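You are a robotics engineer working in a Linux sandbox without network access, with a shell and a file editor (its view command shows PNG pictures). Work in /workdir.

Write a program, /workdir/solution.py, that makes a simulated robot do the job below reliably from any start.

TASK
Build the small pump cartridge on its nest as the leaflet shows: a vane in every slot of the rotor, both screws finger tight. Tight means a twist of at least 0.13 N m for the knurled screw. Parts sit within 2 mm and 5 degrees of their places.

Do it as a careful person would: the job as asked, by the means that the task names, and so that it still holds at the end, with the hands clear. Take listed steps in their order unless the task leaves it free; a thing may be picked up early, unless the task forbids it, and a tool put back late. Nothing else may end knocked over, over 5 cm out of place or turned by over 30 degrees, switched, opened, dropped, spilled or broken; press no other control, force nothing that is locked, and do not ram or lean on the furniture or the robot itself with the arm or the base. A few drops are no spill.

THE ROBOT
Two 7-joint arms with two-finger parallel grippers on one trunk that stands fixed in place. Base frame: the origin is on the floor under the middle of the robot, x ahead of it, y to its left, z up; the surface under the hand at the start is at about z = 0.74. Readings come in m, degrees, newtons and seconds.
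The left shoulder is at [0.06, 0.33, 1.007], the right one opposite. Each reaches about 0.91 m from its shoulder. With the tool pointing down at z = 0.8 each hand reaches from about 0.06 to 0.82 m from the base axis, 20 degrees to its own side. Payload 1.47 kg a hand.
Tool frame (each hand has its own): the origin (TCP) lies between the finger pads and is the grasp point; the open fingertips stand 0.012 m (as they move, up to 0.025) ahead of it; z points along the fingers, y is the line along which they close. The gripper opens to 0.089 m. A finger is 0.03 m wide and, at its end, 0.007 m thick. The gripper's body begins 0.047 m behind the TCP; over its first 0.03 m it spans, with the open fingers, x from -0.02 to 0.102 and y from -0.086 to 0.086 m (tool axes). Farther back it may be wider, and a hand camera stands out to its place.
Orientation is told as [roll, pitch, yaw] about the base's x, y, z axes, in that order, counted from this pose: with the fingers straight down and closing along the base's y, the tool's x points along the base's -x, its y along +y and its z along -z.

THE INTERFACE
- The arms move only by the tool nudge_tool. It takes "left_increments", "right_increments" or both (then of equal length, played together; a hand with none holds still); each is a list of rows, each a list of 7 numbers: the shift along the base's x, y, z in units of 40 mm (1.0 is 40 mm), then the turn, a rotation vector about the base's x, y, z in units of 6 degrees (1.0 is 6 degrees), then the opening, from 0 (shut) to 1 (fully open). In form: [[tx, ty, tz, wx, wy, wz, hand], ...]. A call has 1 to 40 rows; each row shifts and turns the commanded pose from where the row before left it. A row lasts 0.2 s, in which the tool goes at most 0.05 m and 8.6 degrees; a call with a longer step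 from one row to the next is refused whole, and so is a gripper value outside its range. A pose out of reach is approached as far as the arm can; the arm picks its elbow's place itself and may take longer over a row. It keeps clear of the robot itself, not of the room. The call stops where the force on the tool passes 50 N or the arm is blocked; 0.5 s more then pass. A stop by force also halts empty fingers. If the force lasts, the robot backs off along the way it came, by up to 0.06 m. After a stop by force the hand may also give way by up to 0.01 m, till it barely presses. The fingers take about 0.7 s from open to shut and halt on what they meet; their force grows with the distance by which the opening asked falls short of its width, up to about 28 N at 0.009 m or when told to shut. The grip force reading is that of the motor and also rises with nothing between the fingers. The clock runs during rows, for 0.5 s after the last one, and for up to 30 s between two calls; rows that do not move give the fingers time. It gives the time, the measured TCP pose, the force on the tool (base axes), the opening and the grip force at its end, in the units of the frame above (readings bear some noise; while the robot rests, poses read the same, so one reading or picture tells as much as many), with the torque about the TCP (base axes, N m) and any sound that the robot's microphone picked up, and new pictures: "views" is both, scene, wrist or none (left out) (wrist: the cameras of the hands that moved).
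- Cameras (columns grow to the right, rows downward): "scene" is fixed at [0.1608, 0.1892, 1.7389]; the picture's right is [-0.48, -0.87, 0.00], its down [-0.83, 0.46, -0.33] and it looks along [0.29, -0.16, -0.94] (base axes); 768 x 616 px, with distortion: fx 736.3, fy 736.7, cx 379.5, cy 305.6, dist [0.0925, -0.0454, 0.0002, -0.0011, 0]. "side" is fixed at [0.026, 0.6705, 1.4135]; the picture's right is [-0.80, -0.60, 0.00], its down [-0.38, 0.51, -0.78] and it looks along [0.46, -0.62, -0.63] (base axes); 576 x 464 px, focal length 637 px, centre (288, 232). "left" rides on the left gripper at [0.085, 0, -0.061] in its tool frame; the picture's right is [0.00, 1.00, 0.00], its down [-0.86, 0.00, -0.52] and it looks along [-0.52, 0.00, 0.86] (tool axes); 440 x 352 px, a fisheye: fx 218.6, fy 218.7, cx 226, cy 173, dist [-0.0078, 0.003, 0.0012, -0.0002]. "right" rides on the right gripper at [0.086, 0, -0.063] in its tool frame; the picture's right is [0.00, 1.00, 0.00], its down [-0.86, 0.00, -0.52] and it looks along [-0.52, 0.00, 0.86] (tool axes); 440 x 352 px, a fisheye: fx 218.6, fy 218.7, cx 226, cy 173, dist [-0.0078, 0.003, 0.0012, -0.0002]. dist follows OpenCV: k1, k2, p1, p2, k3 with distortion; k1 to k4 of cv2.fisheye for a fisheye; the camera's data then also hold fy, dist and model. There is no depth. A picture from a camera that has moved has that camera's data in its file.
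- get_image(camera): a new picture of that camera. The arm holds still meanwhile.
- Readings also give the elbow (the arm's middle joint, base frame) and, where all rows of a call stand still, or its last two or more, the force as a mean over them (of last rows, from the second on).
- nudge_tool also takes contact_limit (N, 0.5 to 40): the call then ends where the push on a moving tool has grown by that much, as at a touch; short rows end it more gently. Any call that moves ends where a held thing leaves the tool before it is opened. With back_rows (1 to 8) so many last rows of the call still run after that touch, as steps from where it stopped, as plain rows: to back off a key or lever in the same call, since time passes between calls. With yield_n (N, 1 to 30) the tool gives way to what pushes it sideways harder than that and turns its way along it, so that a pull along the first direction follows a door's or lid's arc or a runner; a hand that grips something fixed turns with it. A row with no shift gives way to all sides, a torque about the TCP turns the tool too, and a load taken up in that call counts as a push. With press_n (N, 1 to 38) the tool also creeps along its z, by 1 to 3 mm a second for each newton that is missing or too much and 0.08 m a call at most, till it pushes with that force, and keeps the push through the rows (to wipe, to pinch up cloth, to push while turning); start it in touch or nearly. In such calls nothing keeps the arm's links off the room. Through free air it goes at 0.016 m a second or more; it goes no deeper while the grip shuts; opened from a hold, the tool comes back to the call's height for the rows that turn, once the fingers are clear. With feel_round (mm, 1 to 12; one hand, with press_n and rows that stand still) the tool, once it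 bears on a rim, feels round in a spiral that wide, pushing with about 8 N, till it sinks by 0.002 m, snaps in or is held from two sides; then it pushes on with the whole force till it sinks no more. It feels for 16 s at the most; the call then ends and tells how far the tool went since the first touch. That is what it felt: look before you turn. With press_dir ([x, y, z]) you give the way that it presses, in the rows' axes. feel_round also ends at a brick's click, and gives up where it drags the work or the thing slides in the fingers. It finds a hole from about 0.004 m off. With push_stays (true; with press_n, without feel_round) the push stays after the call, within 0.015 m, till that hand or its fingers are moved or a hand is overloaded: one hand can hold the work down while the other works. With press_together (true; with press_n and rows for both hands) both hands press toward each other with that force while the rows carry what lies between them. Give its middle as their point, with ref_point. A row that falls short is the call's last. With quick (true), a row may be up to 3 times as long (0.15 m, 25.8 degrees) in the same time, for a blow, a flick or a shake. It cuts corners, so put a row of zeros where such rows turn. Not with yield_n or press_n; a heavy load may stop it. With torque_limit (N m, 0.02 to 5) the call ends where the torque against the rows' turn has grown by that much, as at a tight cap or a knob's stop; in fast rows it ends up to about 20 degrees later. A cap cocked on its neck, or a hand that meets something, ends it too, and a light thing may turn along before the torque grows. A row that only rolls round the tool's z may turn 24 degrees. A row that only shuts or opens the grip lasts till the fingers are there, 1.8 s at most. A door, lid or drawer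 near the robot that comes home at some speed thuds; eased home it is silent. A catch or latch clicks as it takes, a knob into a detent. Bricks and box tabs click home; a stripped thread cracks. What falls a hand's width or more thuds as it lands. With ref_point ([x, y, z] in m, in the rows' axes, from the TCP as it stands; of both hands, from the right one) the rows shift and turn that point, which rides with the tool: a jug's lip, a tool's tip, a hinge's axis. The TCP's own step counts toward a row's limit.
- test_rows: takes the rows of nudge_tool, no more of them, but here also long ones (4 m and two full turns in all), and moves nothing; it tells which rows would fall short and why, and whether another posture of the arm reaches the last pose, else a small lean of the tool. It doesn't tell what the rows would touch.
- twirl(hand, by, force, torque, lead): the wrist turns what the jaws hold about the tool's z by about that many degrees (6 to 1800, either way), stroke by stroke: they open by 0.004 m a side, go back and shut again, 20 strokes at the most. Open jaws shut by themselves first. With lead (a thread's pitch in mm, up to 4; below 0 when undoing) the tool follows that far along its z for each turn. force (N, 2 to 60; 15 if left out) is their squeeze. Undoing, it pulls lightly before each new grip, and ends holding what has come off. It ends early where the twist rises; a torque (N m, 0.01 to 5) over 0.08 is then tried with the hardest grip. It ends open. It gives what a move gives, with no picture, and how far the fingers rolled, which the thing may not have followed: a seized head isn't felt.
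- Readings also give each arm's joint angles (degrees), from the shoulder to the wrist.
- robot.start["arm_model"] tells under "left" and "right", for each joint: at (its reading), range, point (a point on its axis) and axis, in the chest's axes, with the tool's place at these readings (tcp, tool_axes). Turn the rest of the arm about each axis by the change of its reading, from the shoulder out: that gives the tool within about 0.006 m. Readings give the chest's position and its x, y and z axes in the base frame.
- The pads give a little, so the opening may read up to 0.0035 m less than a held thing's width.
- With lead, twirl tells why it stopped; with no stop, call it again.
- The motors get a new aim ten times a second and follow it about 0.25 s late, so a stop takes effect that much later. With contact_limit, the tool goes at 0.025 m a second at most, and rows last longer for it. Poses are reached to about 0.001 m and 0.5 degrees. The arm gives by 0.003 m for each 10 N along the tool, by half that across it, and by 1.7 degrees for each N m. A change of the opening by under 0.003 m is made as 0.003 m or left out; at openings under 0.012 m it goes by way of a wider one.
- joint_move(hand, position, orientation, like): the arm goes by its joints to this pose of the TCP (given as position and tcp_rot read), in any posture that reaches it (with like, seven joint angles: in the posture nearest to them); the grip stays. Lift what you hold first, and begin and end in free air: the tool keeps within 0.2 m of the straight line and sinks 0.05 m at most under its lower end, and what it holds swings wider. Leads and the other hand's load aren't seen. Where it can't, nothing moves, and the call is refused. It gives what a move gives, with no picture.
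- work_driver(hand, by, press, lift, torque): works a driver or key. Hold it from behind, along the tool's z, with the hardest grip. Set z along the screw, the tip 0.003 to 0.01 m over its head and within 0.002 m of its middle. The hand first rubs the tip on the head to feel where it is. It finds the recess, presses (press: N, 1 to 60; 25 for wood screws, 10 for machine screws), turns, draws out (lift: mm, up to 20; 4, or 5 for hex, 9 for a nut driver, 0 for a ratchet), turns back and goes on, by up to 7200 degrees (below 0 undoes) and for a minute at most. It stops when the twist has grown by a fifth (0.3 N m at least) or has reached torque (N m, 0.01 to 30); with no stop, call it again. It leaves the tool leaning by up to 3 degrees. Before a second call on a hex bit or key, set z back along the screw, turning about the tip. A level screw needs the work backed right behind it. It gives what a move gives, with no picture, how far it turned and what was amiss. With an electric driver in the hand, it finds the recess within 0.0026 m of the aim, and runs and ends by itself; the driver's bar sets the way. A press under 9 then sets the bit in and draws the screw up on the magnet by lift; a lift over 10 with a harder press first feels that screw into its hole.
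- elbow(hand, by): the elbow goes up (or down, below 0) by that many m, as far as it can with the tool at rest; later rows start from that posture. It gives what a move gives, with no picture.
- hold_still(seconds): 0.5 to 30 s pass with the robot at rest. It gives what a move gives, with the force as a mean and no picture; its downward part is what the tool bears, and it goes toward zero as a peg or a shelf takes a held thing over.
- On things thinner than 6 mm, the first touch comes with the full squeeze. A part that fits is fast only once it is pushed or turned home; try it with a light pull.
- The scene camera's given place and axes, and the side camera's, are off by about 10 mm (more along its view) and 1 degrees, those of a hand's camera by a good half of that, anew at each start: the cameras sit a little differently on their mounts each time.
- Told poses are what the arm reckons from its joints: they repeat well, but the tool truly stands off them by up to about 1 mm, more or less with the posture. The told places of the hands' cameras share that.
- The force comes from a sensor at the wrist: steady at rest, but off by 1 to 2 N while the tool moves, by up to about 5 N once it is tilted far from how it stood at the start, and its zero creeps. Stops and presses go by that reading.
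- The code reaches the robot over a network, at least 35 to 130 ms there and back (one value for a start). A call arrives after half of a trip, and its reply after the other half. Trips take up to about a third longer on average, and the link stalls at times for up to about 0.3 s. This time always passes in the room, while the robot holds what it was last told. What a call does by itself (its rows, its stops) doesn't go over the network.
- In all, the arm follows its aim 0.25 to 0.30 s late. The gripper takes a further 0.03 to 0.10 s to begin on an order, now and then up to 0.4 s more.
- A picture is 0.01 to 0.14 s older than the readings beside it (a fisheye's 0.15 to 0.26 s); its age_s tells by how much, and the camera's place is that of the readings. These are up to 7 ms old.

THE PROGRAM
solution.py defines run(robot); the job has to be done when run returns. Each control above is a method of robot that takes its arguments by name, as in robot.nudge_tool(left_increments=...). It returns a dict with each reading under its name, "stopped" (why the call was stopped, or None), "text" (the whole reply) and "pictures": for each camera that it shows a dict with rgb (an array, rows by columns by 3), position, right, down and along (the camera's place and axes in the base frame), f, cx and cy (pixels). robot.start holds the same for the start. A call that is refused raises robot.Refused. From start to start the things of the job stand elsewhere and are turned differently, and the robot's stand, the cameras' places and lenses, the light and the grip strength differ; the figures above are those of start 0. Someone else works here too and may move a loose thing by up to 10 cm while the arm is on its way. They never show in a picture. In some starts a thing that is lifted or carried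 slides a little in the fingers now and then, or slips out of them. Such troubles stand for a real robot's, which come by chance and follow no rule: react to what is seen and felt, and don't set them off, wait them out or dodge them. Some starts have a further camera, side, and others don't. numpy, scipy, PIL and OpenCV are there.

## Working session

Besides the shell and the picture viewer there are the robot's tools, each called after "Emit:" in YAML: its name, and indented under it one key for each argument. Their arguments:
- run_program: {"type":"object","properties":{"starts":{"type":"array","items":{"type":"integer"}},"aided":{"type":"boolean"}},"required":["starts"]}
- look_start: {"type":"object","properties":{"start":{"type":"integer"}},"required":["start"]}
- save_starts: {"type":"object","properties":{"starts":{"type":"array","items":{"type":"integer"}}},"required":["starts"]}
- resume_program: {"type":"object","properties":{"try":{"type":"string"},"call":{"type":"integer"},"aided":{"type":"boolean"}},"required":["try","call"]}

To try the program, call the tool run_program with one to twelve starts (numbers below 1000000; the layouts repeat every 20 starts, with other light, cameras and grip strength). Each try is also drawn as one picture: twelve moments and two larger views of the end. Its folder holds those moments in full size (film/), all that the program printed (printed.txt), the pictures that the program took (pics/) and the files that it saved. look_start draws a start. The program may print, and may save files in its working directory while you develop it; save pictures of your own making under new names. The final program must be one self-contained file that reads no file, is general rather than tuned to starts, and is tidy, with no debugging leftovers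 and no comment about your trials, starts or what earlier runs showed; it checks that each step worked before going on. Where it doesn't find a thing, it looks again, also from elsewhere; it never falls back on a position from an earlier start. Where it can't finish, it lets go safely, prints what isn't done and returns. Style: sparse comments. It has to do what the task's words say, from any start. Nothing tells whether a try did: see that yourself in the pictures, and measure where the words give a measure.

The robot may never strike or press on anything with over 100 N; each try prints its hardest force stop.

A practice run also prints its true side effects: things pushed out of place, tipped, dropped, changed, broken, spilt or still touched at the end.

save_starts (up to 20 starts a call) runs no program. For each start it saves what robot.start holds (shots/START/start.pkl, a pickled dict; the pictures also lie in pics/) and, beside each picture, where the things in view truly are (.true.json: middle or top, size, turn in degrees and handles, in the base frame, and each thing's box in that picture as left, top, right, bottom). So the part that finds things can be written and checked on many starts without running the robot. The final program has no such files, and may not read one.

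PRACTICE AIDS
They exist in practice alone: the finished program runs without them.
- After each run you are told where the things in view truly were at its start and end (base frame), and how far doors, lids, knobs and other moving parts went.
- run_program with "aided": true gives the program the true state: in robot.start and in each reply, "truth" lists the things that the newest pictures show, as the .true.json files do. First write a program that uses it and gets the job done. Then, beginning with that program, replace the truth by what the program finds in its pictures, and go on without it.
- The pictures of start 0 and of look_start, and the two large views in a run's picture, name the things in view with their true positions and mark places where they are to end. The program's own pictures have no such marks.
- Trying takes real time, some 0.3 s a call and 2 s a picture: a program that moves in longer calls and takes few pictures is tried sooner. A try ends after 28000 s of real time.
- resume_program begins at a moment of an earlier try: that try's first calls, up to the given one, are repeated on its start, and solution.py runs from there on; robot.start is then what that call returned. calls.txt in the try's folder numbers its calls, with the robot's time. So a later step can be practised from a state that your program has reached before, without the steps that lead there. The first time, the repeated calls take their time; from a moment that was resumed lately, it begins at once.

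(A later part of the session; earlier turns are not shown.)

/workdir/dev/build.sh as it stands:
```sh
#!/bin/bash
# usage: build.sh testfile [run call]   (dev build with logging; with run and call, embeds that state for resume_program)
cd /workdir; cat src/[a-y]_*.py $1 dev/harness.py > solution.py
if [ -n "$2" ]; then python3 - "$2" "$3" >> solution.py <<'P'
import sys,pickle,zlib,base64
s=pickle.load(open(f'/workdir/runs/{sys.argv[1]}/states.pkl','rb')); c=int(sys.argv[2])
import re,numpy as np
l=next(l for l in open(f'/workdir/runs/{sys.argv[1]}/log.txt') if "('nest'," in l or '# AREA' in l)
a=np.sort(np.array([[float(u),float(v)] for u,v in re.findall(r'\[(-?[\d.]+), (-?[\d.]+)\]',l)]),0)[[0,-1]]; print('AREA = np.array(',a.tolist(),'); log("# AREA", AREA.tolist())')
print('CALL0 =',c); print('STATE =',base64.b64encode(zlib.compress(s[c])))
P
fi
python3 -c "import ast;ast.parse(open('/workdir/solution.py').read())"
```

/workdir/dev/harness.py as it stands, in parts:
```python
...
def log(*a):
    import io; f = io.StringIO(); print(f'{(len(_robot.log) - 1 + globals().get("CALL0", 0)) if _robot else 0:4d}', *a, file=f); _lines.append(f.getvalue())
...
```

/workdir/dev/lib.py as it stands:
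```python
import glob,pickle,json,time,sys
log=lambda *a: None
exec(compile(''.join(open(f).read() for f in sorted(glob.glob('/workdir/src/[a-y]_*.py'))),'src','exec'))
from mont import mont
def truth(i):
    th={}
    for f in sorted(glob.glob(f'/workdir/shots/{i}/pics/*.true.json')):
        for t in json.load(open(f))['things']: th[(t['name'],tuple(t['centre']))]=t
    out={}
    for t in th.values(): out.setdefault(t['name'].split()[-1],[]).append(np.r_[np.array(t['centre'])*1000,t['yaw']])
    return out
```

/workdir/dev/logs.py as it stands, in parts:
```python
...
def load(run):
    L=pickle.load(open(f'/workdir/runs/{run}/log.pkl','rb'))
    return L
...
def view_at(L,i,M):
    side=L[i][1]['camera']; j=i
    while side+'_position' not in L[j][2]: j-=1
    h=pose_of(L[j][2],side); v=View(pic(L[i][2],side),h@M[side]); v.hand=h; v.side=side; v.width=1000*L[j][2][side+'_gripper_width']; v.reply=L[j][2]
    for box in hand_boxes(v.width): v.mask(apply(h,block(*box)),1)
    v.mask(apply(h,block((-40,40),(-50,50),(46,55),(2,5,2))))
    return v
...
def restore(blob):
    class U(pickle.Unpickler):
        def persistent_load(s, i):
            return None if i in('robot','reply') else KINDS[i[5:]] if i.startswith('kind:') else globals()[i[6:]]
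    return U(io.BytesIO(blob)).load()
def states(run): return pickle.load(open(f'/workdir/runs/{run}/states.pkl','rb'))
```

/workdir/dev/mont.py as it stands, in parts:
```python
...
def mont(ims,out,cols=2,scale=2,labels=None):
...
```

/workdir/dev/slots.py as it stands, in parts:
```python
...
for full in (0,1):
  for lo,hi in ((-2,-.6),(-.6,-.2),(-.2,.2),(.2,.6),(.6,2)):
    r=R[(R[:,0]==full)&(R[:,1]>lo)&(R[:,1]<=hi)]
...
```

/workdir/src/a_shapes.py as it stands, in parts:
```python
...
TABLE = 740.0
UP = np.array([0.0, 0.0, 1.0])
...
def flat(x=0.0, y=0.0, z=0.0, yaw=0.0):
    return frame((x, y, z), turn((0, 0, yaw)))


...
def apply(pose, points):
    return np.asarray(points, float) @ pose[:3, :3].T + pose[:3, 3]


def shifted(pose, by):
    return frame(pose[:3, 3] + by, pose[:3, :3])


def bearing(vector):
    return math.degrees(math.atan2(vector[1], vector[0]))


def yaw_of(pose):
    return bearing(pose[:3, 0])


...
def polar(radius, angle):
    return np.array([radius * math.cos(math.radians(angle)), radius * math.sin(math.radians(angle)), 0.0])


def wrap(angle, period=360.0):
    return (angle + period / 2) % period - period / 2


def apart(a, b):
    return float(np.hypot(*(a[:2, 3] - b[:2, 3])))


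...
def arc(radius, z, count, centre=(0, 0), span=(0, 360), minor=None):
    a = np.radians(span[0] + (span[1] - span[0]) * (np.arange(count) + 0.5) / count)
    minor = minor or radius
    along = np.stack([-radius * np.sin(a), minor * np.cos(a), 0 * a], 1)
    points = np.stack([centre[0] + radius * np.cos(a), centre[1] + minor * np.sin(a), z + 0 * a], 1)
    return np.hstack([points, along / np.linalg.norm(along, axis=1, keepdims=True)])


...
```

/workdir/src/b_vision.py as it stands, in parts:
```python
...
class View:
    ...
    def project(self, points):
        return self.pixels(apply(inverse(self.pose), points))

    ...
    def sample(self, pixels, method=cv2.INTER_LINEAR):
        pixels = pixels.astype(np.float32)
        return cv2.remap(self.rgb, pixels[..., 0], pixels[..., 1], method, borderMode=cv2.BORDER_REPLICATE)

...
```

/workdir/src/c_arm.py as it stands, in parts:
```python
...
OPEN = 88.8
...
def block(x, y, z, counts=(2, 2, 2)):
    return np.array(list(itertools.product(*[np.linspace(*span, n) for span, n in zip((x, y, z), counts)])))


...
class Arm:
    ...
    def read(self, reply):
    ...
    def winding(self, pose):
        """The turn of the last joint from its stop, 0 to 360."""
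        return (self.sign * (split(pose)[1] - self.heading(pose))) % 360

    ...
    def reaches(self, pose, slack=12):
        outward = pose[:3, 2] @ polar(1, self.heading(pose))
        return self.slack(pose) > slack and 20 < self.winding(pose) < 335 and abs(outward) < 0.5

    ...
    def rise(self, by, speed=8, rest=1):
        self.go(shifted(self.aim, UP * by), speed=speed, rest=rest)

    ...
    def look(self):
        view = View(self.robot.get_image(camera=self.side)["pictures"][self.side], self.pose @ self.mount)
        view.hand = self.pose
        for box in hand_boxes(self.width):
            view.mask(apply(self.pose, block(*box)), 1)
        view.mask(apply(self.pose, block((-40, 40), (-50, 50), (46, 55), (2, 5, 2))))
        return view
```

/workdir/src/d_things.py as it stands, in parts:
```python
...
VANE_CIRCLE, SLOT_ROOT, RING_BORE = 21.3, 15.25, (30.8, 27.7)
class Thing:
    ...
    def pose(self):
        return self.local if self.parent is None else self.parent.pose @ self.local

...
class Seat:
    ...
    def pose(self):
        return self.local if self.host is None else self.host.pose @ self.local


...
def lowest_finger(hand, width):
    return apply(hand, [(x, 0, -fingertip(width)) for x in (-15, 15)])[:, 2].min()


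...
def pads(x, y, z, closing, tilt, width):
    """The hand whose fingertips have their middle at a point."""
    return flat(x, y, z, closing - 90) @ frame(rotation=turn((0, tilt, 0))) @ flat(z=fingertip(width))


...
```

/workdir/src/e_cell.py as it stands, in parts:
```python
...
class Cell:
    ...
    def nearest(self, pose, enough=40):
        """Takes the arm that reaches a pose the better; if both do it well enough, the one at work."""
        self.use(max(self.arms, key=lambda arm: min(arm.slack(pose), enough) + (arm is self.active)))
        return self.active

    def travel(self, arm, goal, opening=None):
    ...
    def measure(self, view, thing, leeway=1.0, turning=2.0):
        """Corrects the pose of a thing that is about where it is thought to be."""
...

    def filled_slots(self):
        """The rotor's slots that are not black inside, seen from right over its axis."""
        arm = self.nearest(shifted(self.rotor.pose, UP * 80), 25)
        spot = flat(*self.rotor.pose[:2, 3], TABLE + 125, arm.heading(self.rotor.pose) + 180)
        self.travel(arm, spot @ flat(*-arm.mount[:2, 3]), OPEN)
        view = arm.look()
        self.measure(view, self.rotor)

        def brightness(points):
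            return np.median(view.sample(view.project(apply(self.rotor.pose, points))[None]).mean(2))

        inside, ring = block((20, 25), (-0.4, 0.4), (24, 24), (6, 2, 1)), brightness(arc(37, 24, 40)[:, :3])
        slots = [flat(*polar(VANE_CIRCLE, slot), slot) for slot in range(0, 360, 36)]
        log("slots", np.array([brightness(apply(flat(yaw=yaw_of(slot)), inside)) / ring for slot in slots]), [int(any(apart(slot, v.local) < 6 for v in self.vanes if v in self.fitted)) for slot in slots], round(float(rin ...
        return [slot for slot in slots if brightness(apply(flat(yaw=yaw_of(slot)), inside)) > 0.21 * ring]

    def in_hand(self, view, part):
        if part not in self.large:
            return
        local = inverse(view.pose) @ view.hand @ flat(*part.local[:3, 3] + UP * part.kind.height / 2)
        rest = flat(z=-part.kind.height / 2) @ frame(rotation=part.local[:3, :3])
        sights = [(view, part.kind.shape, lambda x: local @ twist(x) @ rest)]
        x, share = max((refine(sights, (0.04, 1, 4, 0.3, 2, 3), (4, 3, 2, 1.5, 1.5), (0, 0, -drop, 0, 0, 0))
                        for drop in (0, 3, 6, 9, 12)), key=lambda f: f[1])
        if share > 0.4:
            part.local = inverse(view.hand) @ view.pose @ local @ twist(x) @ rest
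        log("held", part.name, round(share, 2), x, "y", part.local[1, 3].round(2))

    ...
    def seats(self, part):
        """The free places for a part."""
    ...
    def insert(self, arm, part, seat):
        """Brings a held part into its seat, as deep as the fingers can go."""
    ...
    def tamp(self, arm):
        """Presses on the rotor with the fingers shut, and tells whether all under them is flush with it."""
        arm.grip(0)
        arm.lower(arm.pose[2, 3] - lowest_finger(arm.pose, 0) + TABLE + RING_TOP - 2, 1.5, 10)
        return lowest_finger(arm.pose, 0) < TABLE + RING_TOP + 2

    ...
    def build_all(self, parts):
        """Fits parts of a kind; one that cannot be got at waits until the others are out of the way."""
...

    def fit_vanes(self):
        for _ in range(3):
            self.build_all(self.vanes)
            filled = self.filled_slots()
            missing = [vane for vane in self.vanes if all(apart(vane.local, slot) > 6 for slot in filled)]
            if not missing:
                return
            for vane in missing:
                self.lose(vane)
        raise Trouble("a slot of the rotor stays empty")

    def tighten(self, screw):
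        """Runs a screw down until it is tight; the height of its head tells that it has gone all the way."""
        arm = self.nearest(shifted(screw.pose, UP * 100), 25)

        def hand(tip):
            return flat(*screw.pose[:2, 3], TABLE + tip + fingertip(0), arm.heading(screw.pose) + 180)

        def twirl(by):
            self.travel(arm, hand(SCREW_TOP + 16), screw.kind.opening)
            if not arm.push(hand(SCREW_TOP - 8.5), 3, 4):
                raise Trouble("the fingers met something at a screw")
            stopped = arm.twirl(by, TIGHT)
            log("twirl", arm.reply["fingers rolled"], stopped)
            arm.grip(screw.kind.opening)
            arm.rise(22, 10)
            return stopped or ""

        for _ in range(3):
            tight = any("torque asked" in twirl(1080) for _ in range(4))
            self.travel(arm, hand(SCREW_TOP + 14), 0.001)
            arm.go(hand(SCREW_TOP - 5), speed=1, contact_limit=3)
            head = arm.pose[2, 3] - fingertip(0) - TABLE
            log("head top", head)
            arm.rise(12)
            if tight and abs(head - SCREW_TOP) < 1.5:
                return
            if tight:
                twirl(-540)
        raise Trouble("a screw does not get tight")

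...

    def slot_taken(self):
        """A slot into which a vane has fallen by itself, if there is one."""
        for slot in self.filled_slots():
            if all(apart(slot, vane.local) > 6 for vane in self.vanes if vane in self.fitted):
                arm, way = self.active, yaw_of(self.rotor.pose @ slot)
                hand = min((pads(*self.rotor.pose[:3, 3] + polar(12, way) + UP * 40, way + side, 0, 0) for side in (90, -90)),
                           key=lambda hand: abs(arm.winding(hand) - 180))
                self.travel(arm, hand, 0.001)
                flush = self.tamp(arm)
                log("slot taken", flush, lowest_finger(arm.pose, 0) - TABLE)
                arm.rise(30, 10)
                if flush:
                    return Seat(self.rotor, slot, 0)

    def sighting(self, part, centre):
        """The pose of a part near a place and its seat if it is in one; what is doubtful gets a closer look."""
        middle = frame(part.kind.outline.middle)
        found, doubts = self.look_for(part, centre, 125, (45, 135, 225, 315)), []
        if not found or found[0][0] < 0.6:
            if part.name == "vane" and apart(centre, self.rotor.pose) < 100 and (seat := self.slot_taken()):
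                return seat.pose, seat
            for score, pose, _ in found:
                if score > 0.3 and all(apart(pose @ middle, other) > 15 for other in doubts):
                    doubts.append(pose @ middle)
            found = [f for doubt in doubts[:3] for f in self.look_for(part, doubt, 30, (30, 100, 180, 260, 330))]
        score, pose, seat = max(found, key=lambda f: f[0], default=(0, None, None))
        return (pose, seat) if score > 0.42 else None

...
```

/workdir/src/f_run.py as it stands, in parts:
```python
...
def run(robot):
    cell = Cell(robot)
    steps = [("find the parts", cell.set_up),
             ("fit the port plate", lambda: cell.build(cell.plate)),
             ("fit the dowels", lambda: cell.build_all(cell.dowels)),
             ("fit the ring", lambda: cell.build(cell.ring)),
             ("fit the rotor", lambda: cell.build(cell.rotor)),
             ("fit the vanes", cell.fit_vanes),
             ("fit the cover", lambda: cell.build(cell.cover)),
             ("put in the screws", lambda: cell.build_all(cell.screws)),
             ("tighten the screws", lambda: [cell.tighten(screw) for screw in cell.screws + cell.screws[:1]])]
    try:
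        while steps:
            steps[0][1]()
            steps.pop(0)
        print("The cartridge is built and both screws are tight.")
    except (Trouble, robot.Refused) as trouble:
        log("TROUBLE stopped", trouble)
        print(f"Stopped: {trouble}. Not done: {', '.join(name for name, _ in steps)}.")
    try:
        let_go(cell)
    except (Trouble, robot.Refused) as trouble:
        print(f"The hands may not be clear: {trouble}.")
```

View /workdir/runs/017_start3/film.png

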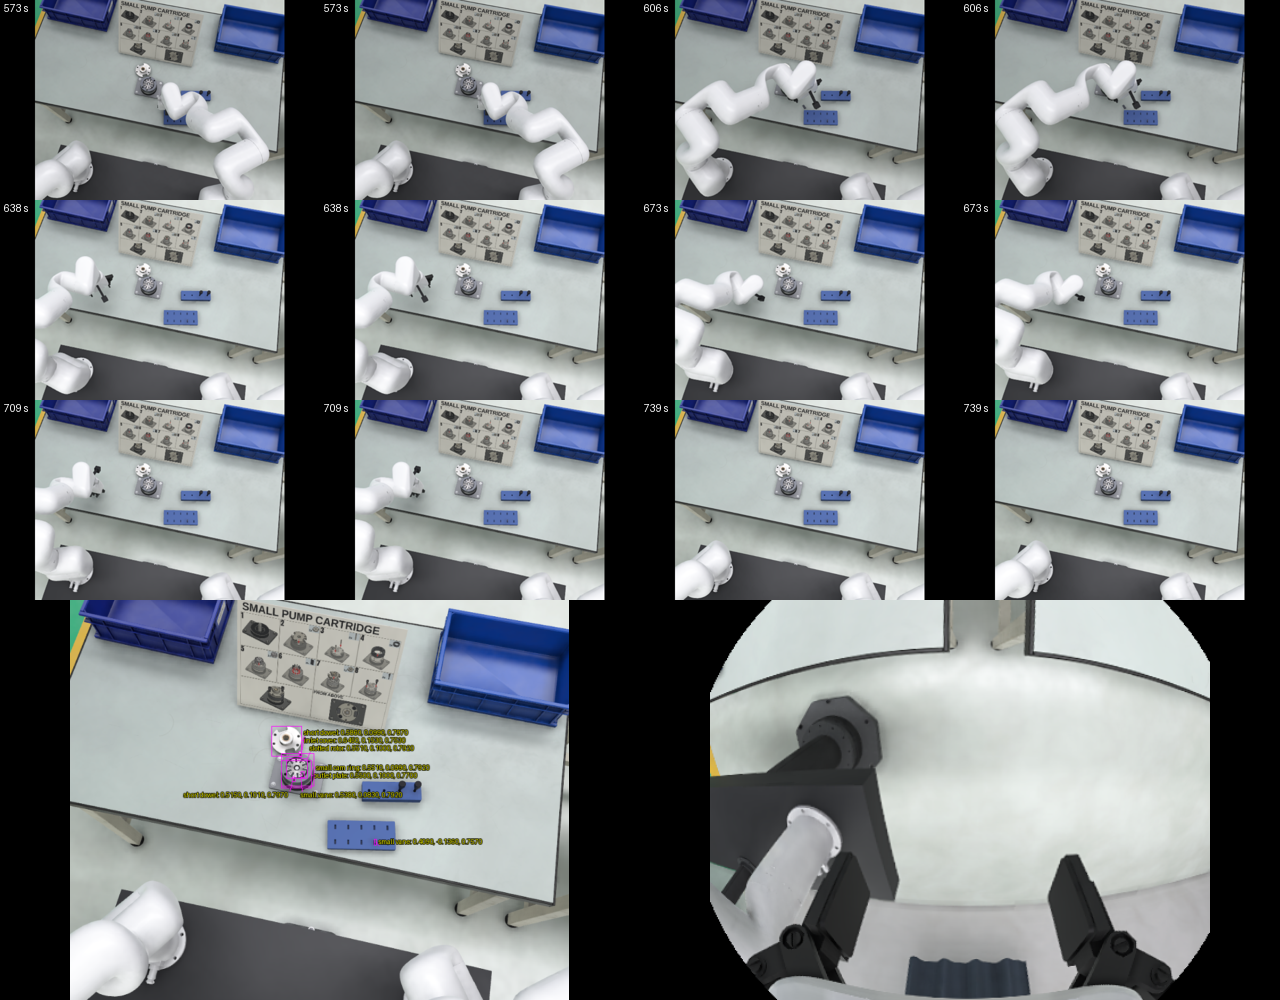

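```bash
cd /workdir/dev; cat > /tmp/q.py <<'P'
import sys; sys.path.insert(0,'/workdir/dev')
from logs import *
L=load('017_start3'); S=states('017_start3'); c=restore(S[373]); M={a.side:a.mount for a in c.arms}
ims=[]
for i,pt,n in ((390,c.rotor.pose[:3,3]+UP*24,150),(381,c.rotor.pose[:3,3]+UP*24,150),(347,(443,314,742),75),(375,(443,359,752),75)):
    v=view_at(L,i-345,M); q=v.project(np.array(pt,float))
    ims.append(cv2.resize(np.clip(cv2.getRectSubPix(v.rgb,(n,n),tuple(map(float,q)))[...,::-1],0,255).astype(np.uint8),(600,600),interpolation=cv2.INTER_CUBIC))
mont(ims,'/workdir/v/a.png',2,1)
P
python3 /tmp/q.py
```

```text
(no output)
```

View /workdir/v/a.png

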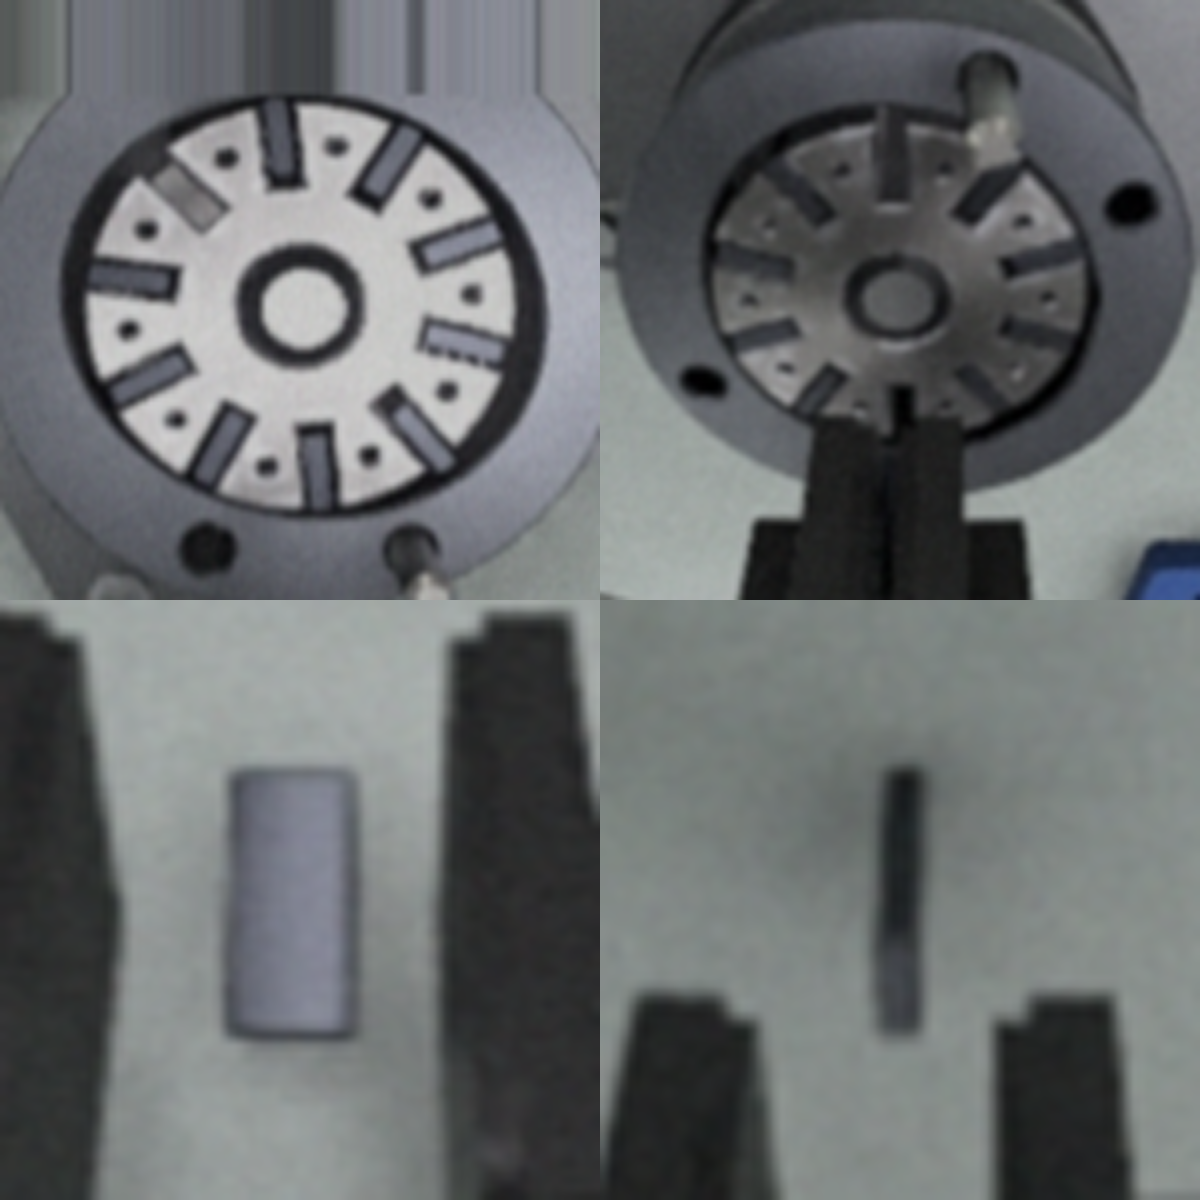

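```bash
cd /workdir/dev; sed -i 's/((-2,-.6),(-.6,-.2),(-.2,.2),(.2,.6),(.6,2))/((-2,-1),(-1,-.8),(-.8,-.6),(-.6,-.4),(-.4,-.2),(-.2,.2),(.2,.4),(.4,.6),(.6,.8),(.8,1),(1,2))/' slots.py; python3 slots.py
```

```text
0 -1 -0.8 5 med [0.02 0.02 0.02 0.1  0.12] min [0.   0.   0.01 0.04 0.05] abs [1.72 1.96 9.51]
0 -0.8 -0.6 22 med [0.01 0.01 0.04 0.1  0.13] min [0.   0.   0.02 0.06 0.11] abs [ 0.38  3.29 12.73]
0 0.2 0.4 9 med [0.31 0.53 0.69 0.74 0.76] min [0.22 0.26 0.38 0.45 0.51] abs [25.4  53.08 78.4 ]
0 0.4 0.6 16 med [0.31 0.39 0.5  0.65 0.71] min [0.19 0.25 0.35 0.57 0.63] abs [27.15 41.43 53.62]
0 0.6 0.8 37 med [0.08 0.16 0.27 0.34 0.53] min [0.02 0.1  0.17 0.26 0.39] abs [ 5.87 17.1  31.3 ]
0 0.8 1 6 med [0.03 0.04 0.22 0.36 0.38] min [0.   0.01 0.12 0.28 0.31] abs [ 2.48 12.56 23.05]
1 -2 -1 2 med [0.09 0.12 0.23 0.33 0.36] min [0.07 0.1  0.21 0.32 0.34] abs [ 4.7  17.84 30.97]
1 0.2 0.4 7 med [0.25 0.27 0.42 0.56 0.57] min [0.22 0.23 0.35 0.52 0.52] abs [24.87 34.16 49.26]
1 0.4 0.6 18 med [0.26 0.33 0.42 0.54 0.57] min [0.19 0.28 0.38 0.48 0.53] abs [20.02 29.11 47.04]
```

```bash
cd /workdir; python3 - <<'P'
s=open('src/e_cell.py').read()
a=s.index('    def filled_slots(self):'); b=s.index('    def in_hand(self')
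s=s[:a]+'''    def slot_brightness(self, slot):
        """The inside of a slot against the ring, seen from across the rotor, where an empty one is black."""
        arm, way = self.nearest(shifted(slot, UP * 80), 25), bearing(slot[:3, 3] - self.rotor.pose[:3, 3])
        eye = flat(*slot[:2, 3], TABLE + 120, way) @ flat(-80)
        self.travel(arm, next(hand for hand in (eye @ flat(yaw=yaw) @ flat(*-arm.mount[:2, 3]) for yaw in (0, 30, -30, 55, -55))
                              if arm.reaches(hand, -math.inf)), OPEN)
        view = arm.look()
        self.measure(view, self.rotor)
        inside = flat(*self.rotor.pose[:3, 3], way + wrap(yaw_of(self.rotor.pose) - way, 36))
        inside, ring = (np.median(view.sample(view.project(apply(inside, points))[None]).mean(2))
                        for points in (block((19.5, 25), (-0.4, 0.4), (24, 24), (6, 2, 1)), arc(37, 24, 20, span=(-50, 50))[:, :3]))
        log("slot", round(float(inside)), round(float(ring)), round(float(inside / ring), 2))
        return inside / ring

'''+s[b:]
a=s.index('    def fit_vanes(self):'); b=s.index('    def tighten(self')
s=s[:a]+s[b:]
a=s.index('    def slot_taken(self):'); b=s.index('    def sighting(self')
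s=s[:a]+'''    def slot_taken(self, vane):
        """The slot into which a vane has fallen by itself, if it has."""
        seat = min(self.seats(vane), key=lambda seat: apart(seat.pose, vane.pose))
        if apart(seat.pose, vane.pose) > 20 or self.slot_brightness(seat.pose) < 0.2:
            return None
        arm, way = self.active, bearing(seat.pose[:3, 3] - self.rotor.pose[:3, 3])
        self.travel(arm, min((pads(*self.rotor.pose[:3, 3] + polar(12, way) + UP * 40, way + side, 0, 0) for side in (90, -90)),
                             key=lambda hand: abs(arm.winding(hand) - 180)), 0.001)
        flush = self.tamp(arm)
        log("slot taken", flush, lowest_finger(arm.pose, 0) - TABLE)
        arm.rise(30, 10)
        return seat if flush else None

'''+s[b:]
s=s.replace('''            if part.name == "vane" and apart(centre, self.rotor.pose) < 100 and (seat := self.slot_taken()):''','''            if part.name == "vane" and apart(centre, part.pose) < 20 and (seat := self.slot_taken(part)):''')
open('src/e_cell.py','w').write(s)
s=open('src/f_run.py').read()
s=s.replace('cell.fit_vanes','lambda: cell.build_all(cell.vanes)')
open('src/f_run.py','w').write(s)
P
cat > dev/x8.py <<'P'

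_build_all = Cell.build_all
def _ba(self, parts):
    if parts is self.vanes:
        for k in (0, 72, 180): self.slot_brightness(self.rotor.pose @ flat(*polar(VANE_CIRCLE, k)))
    _build_all(self, parts)
    if parts is self.vanes:
        for k in range(0, 360, 72): self.slot_brightness(self.rotor.pose @ flat(*polar(VANE_CIRCLE, k)))
Cell.build_all = _ba
P
bash dev/build.sh dev/x8.py
```

```text
(no output)
```

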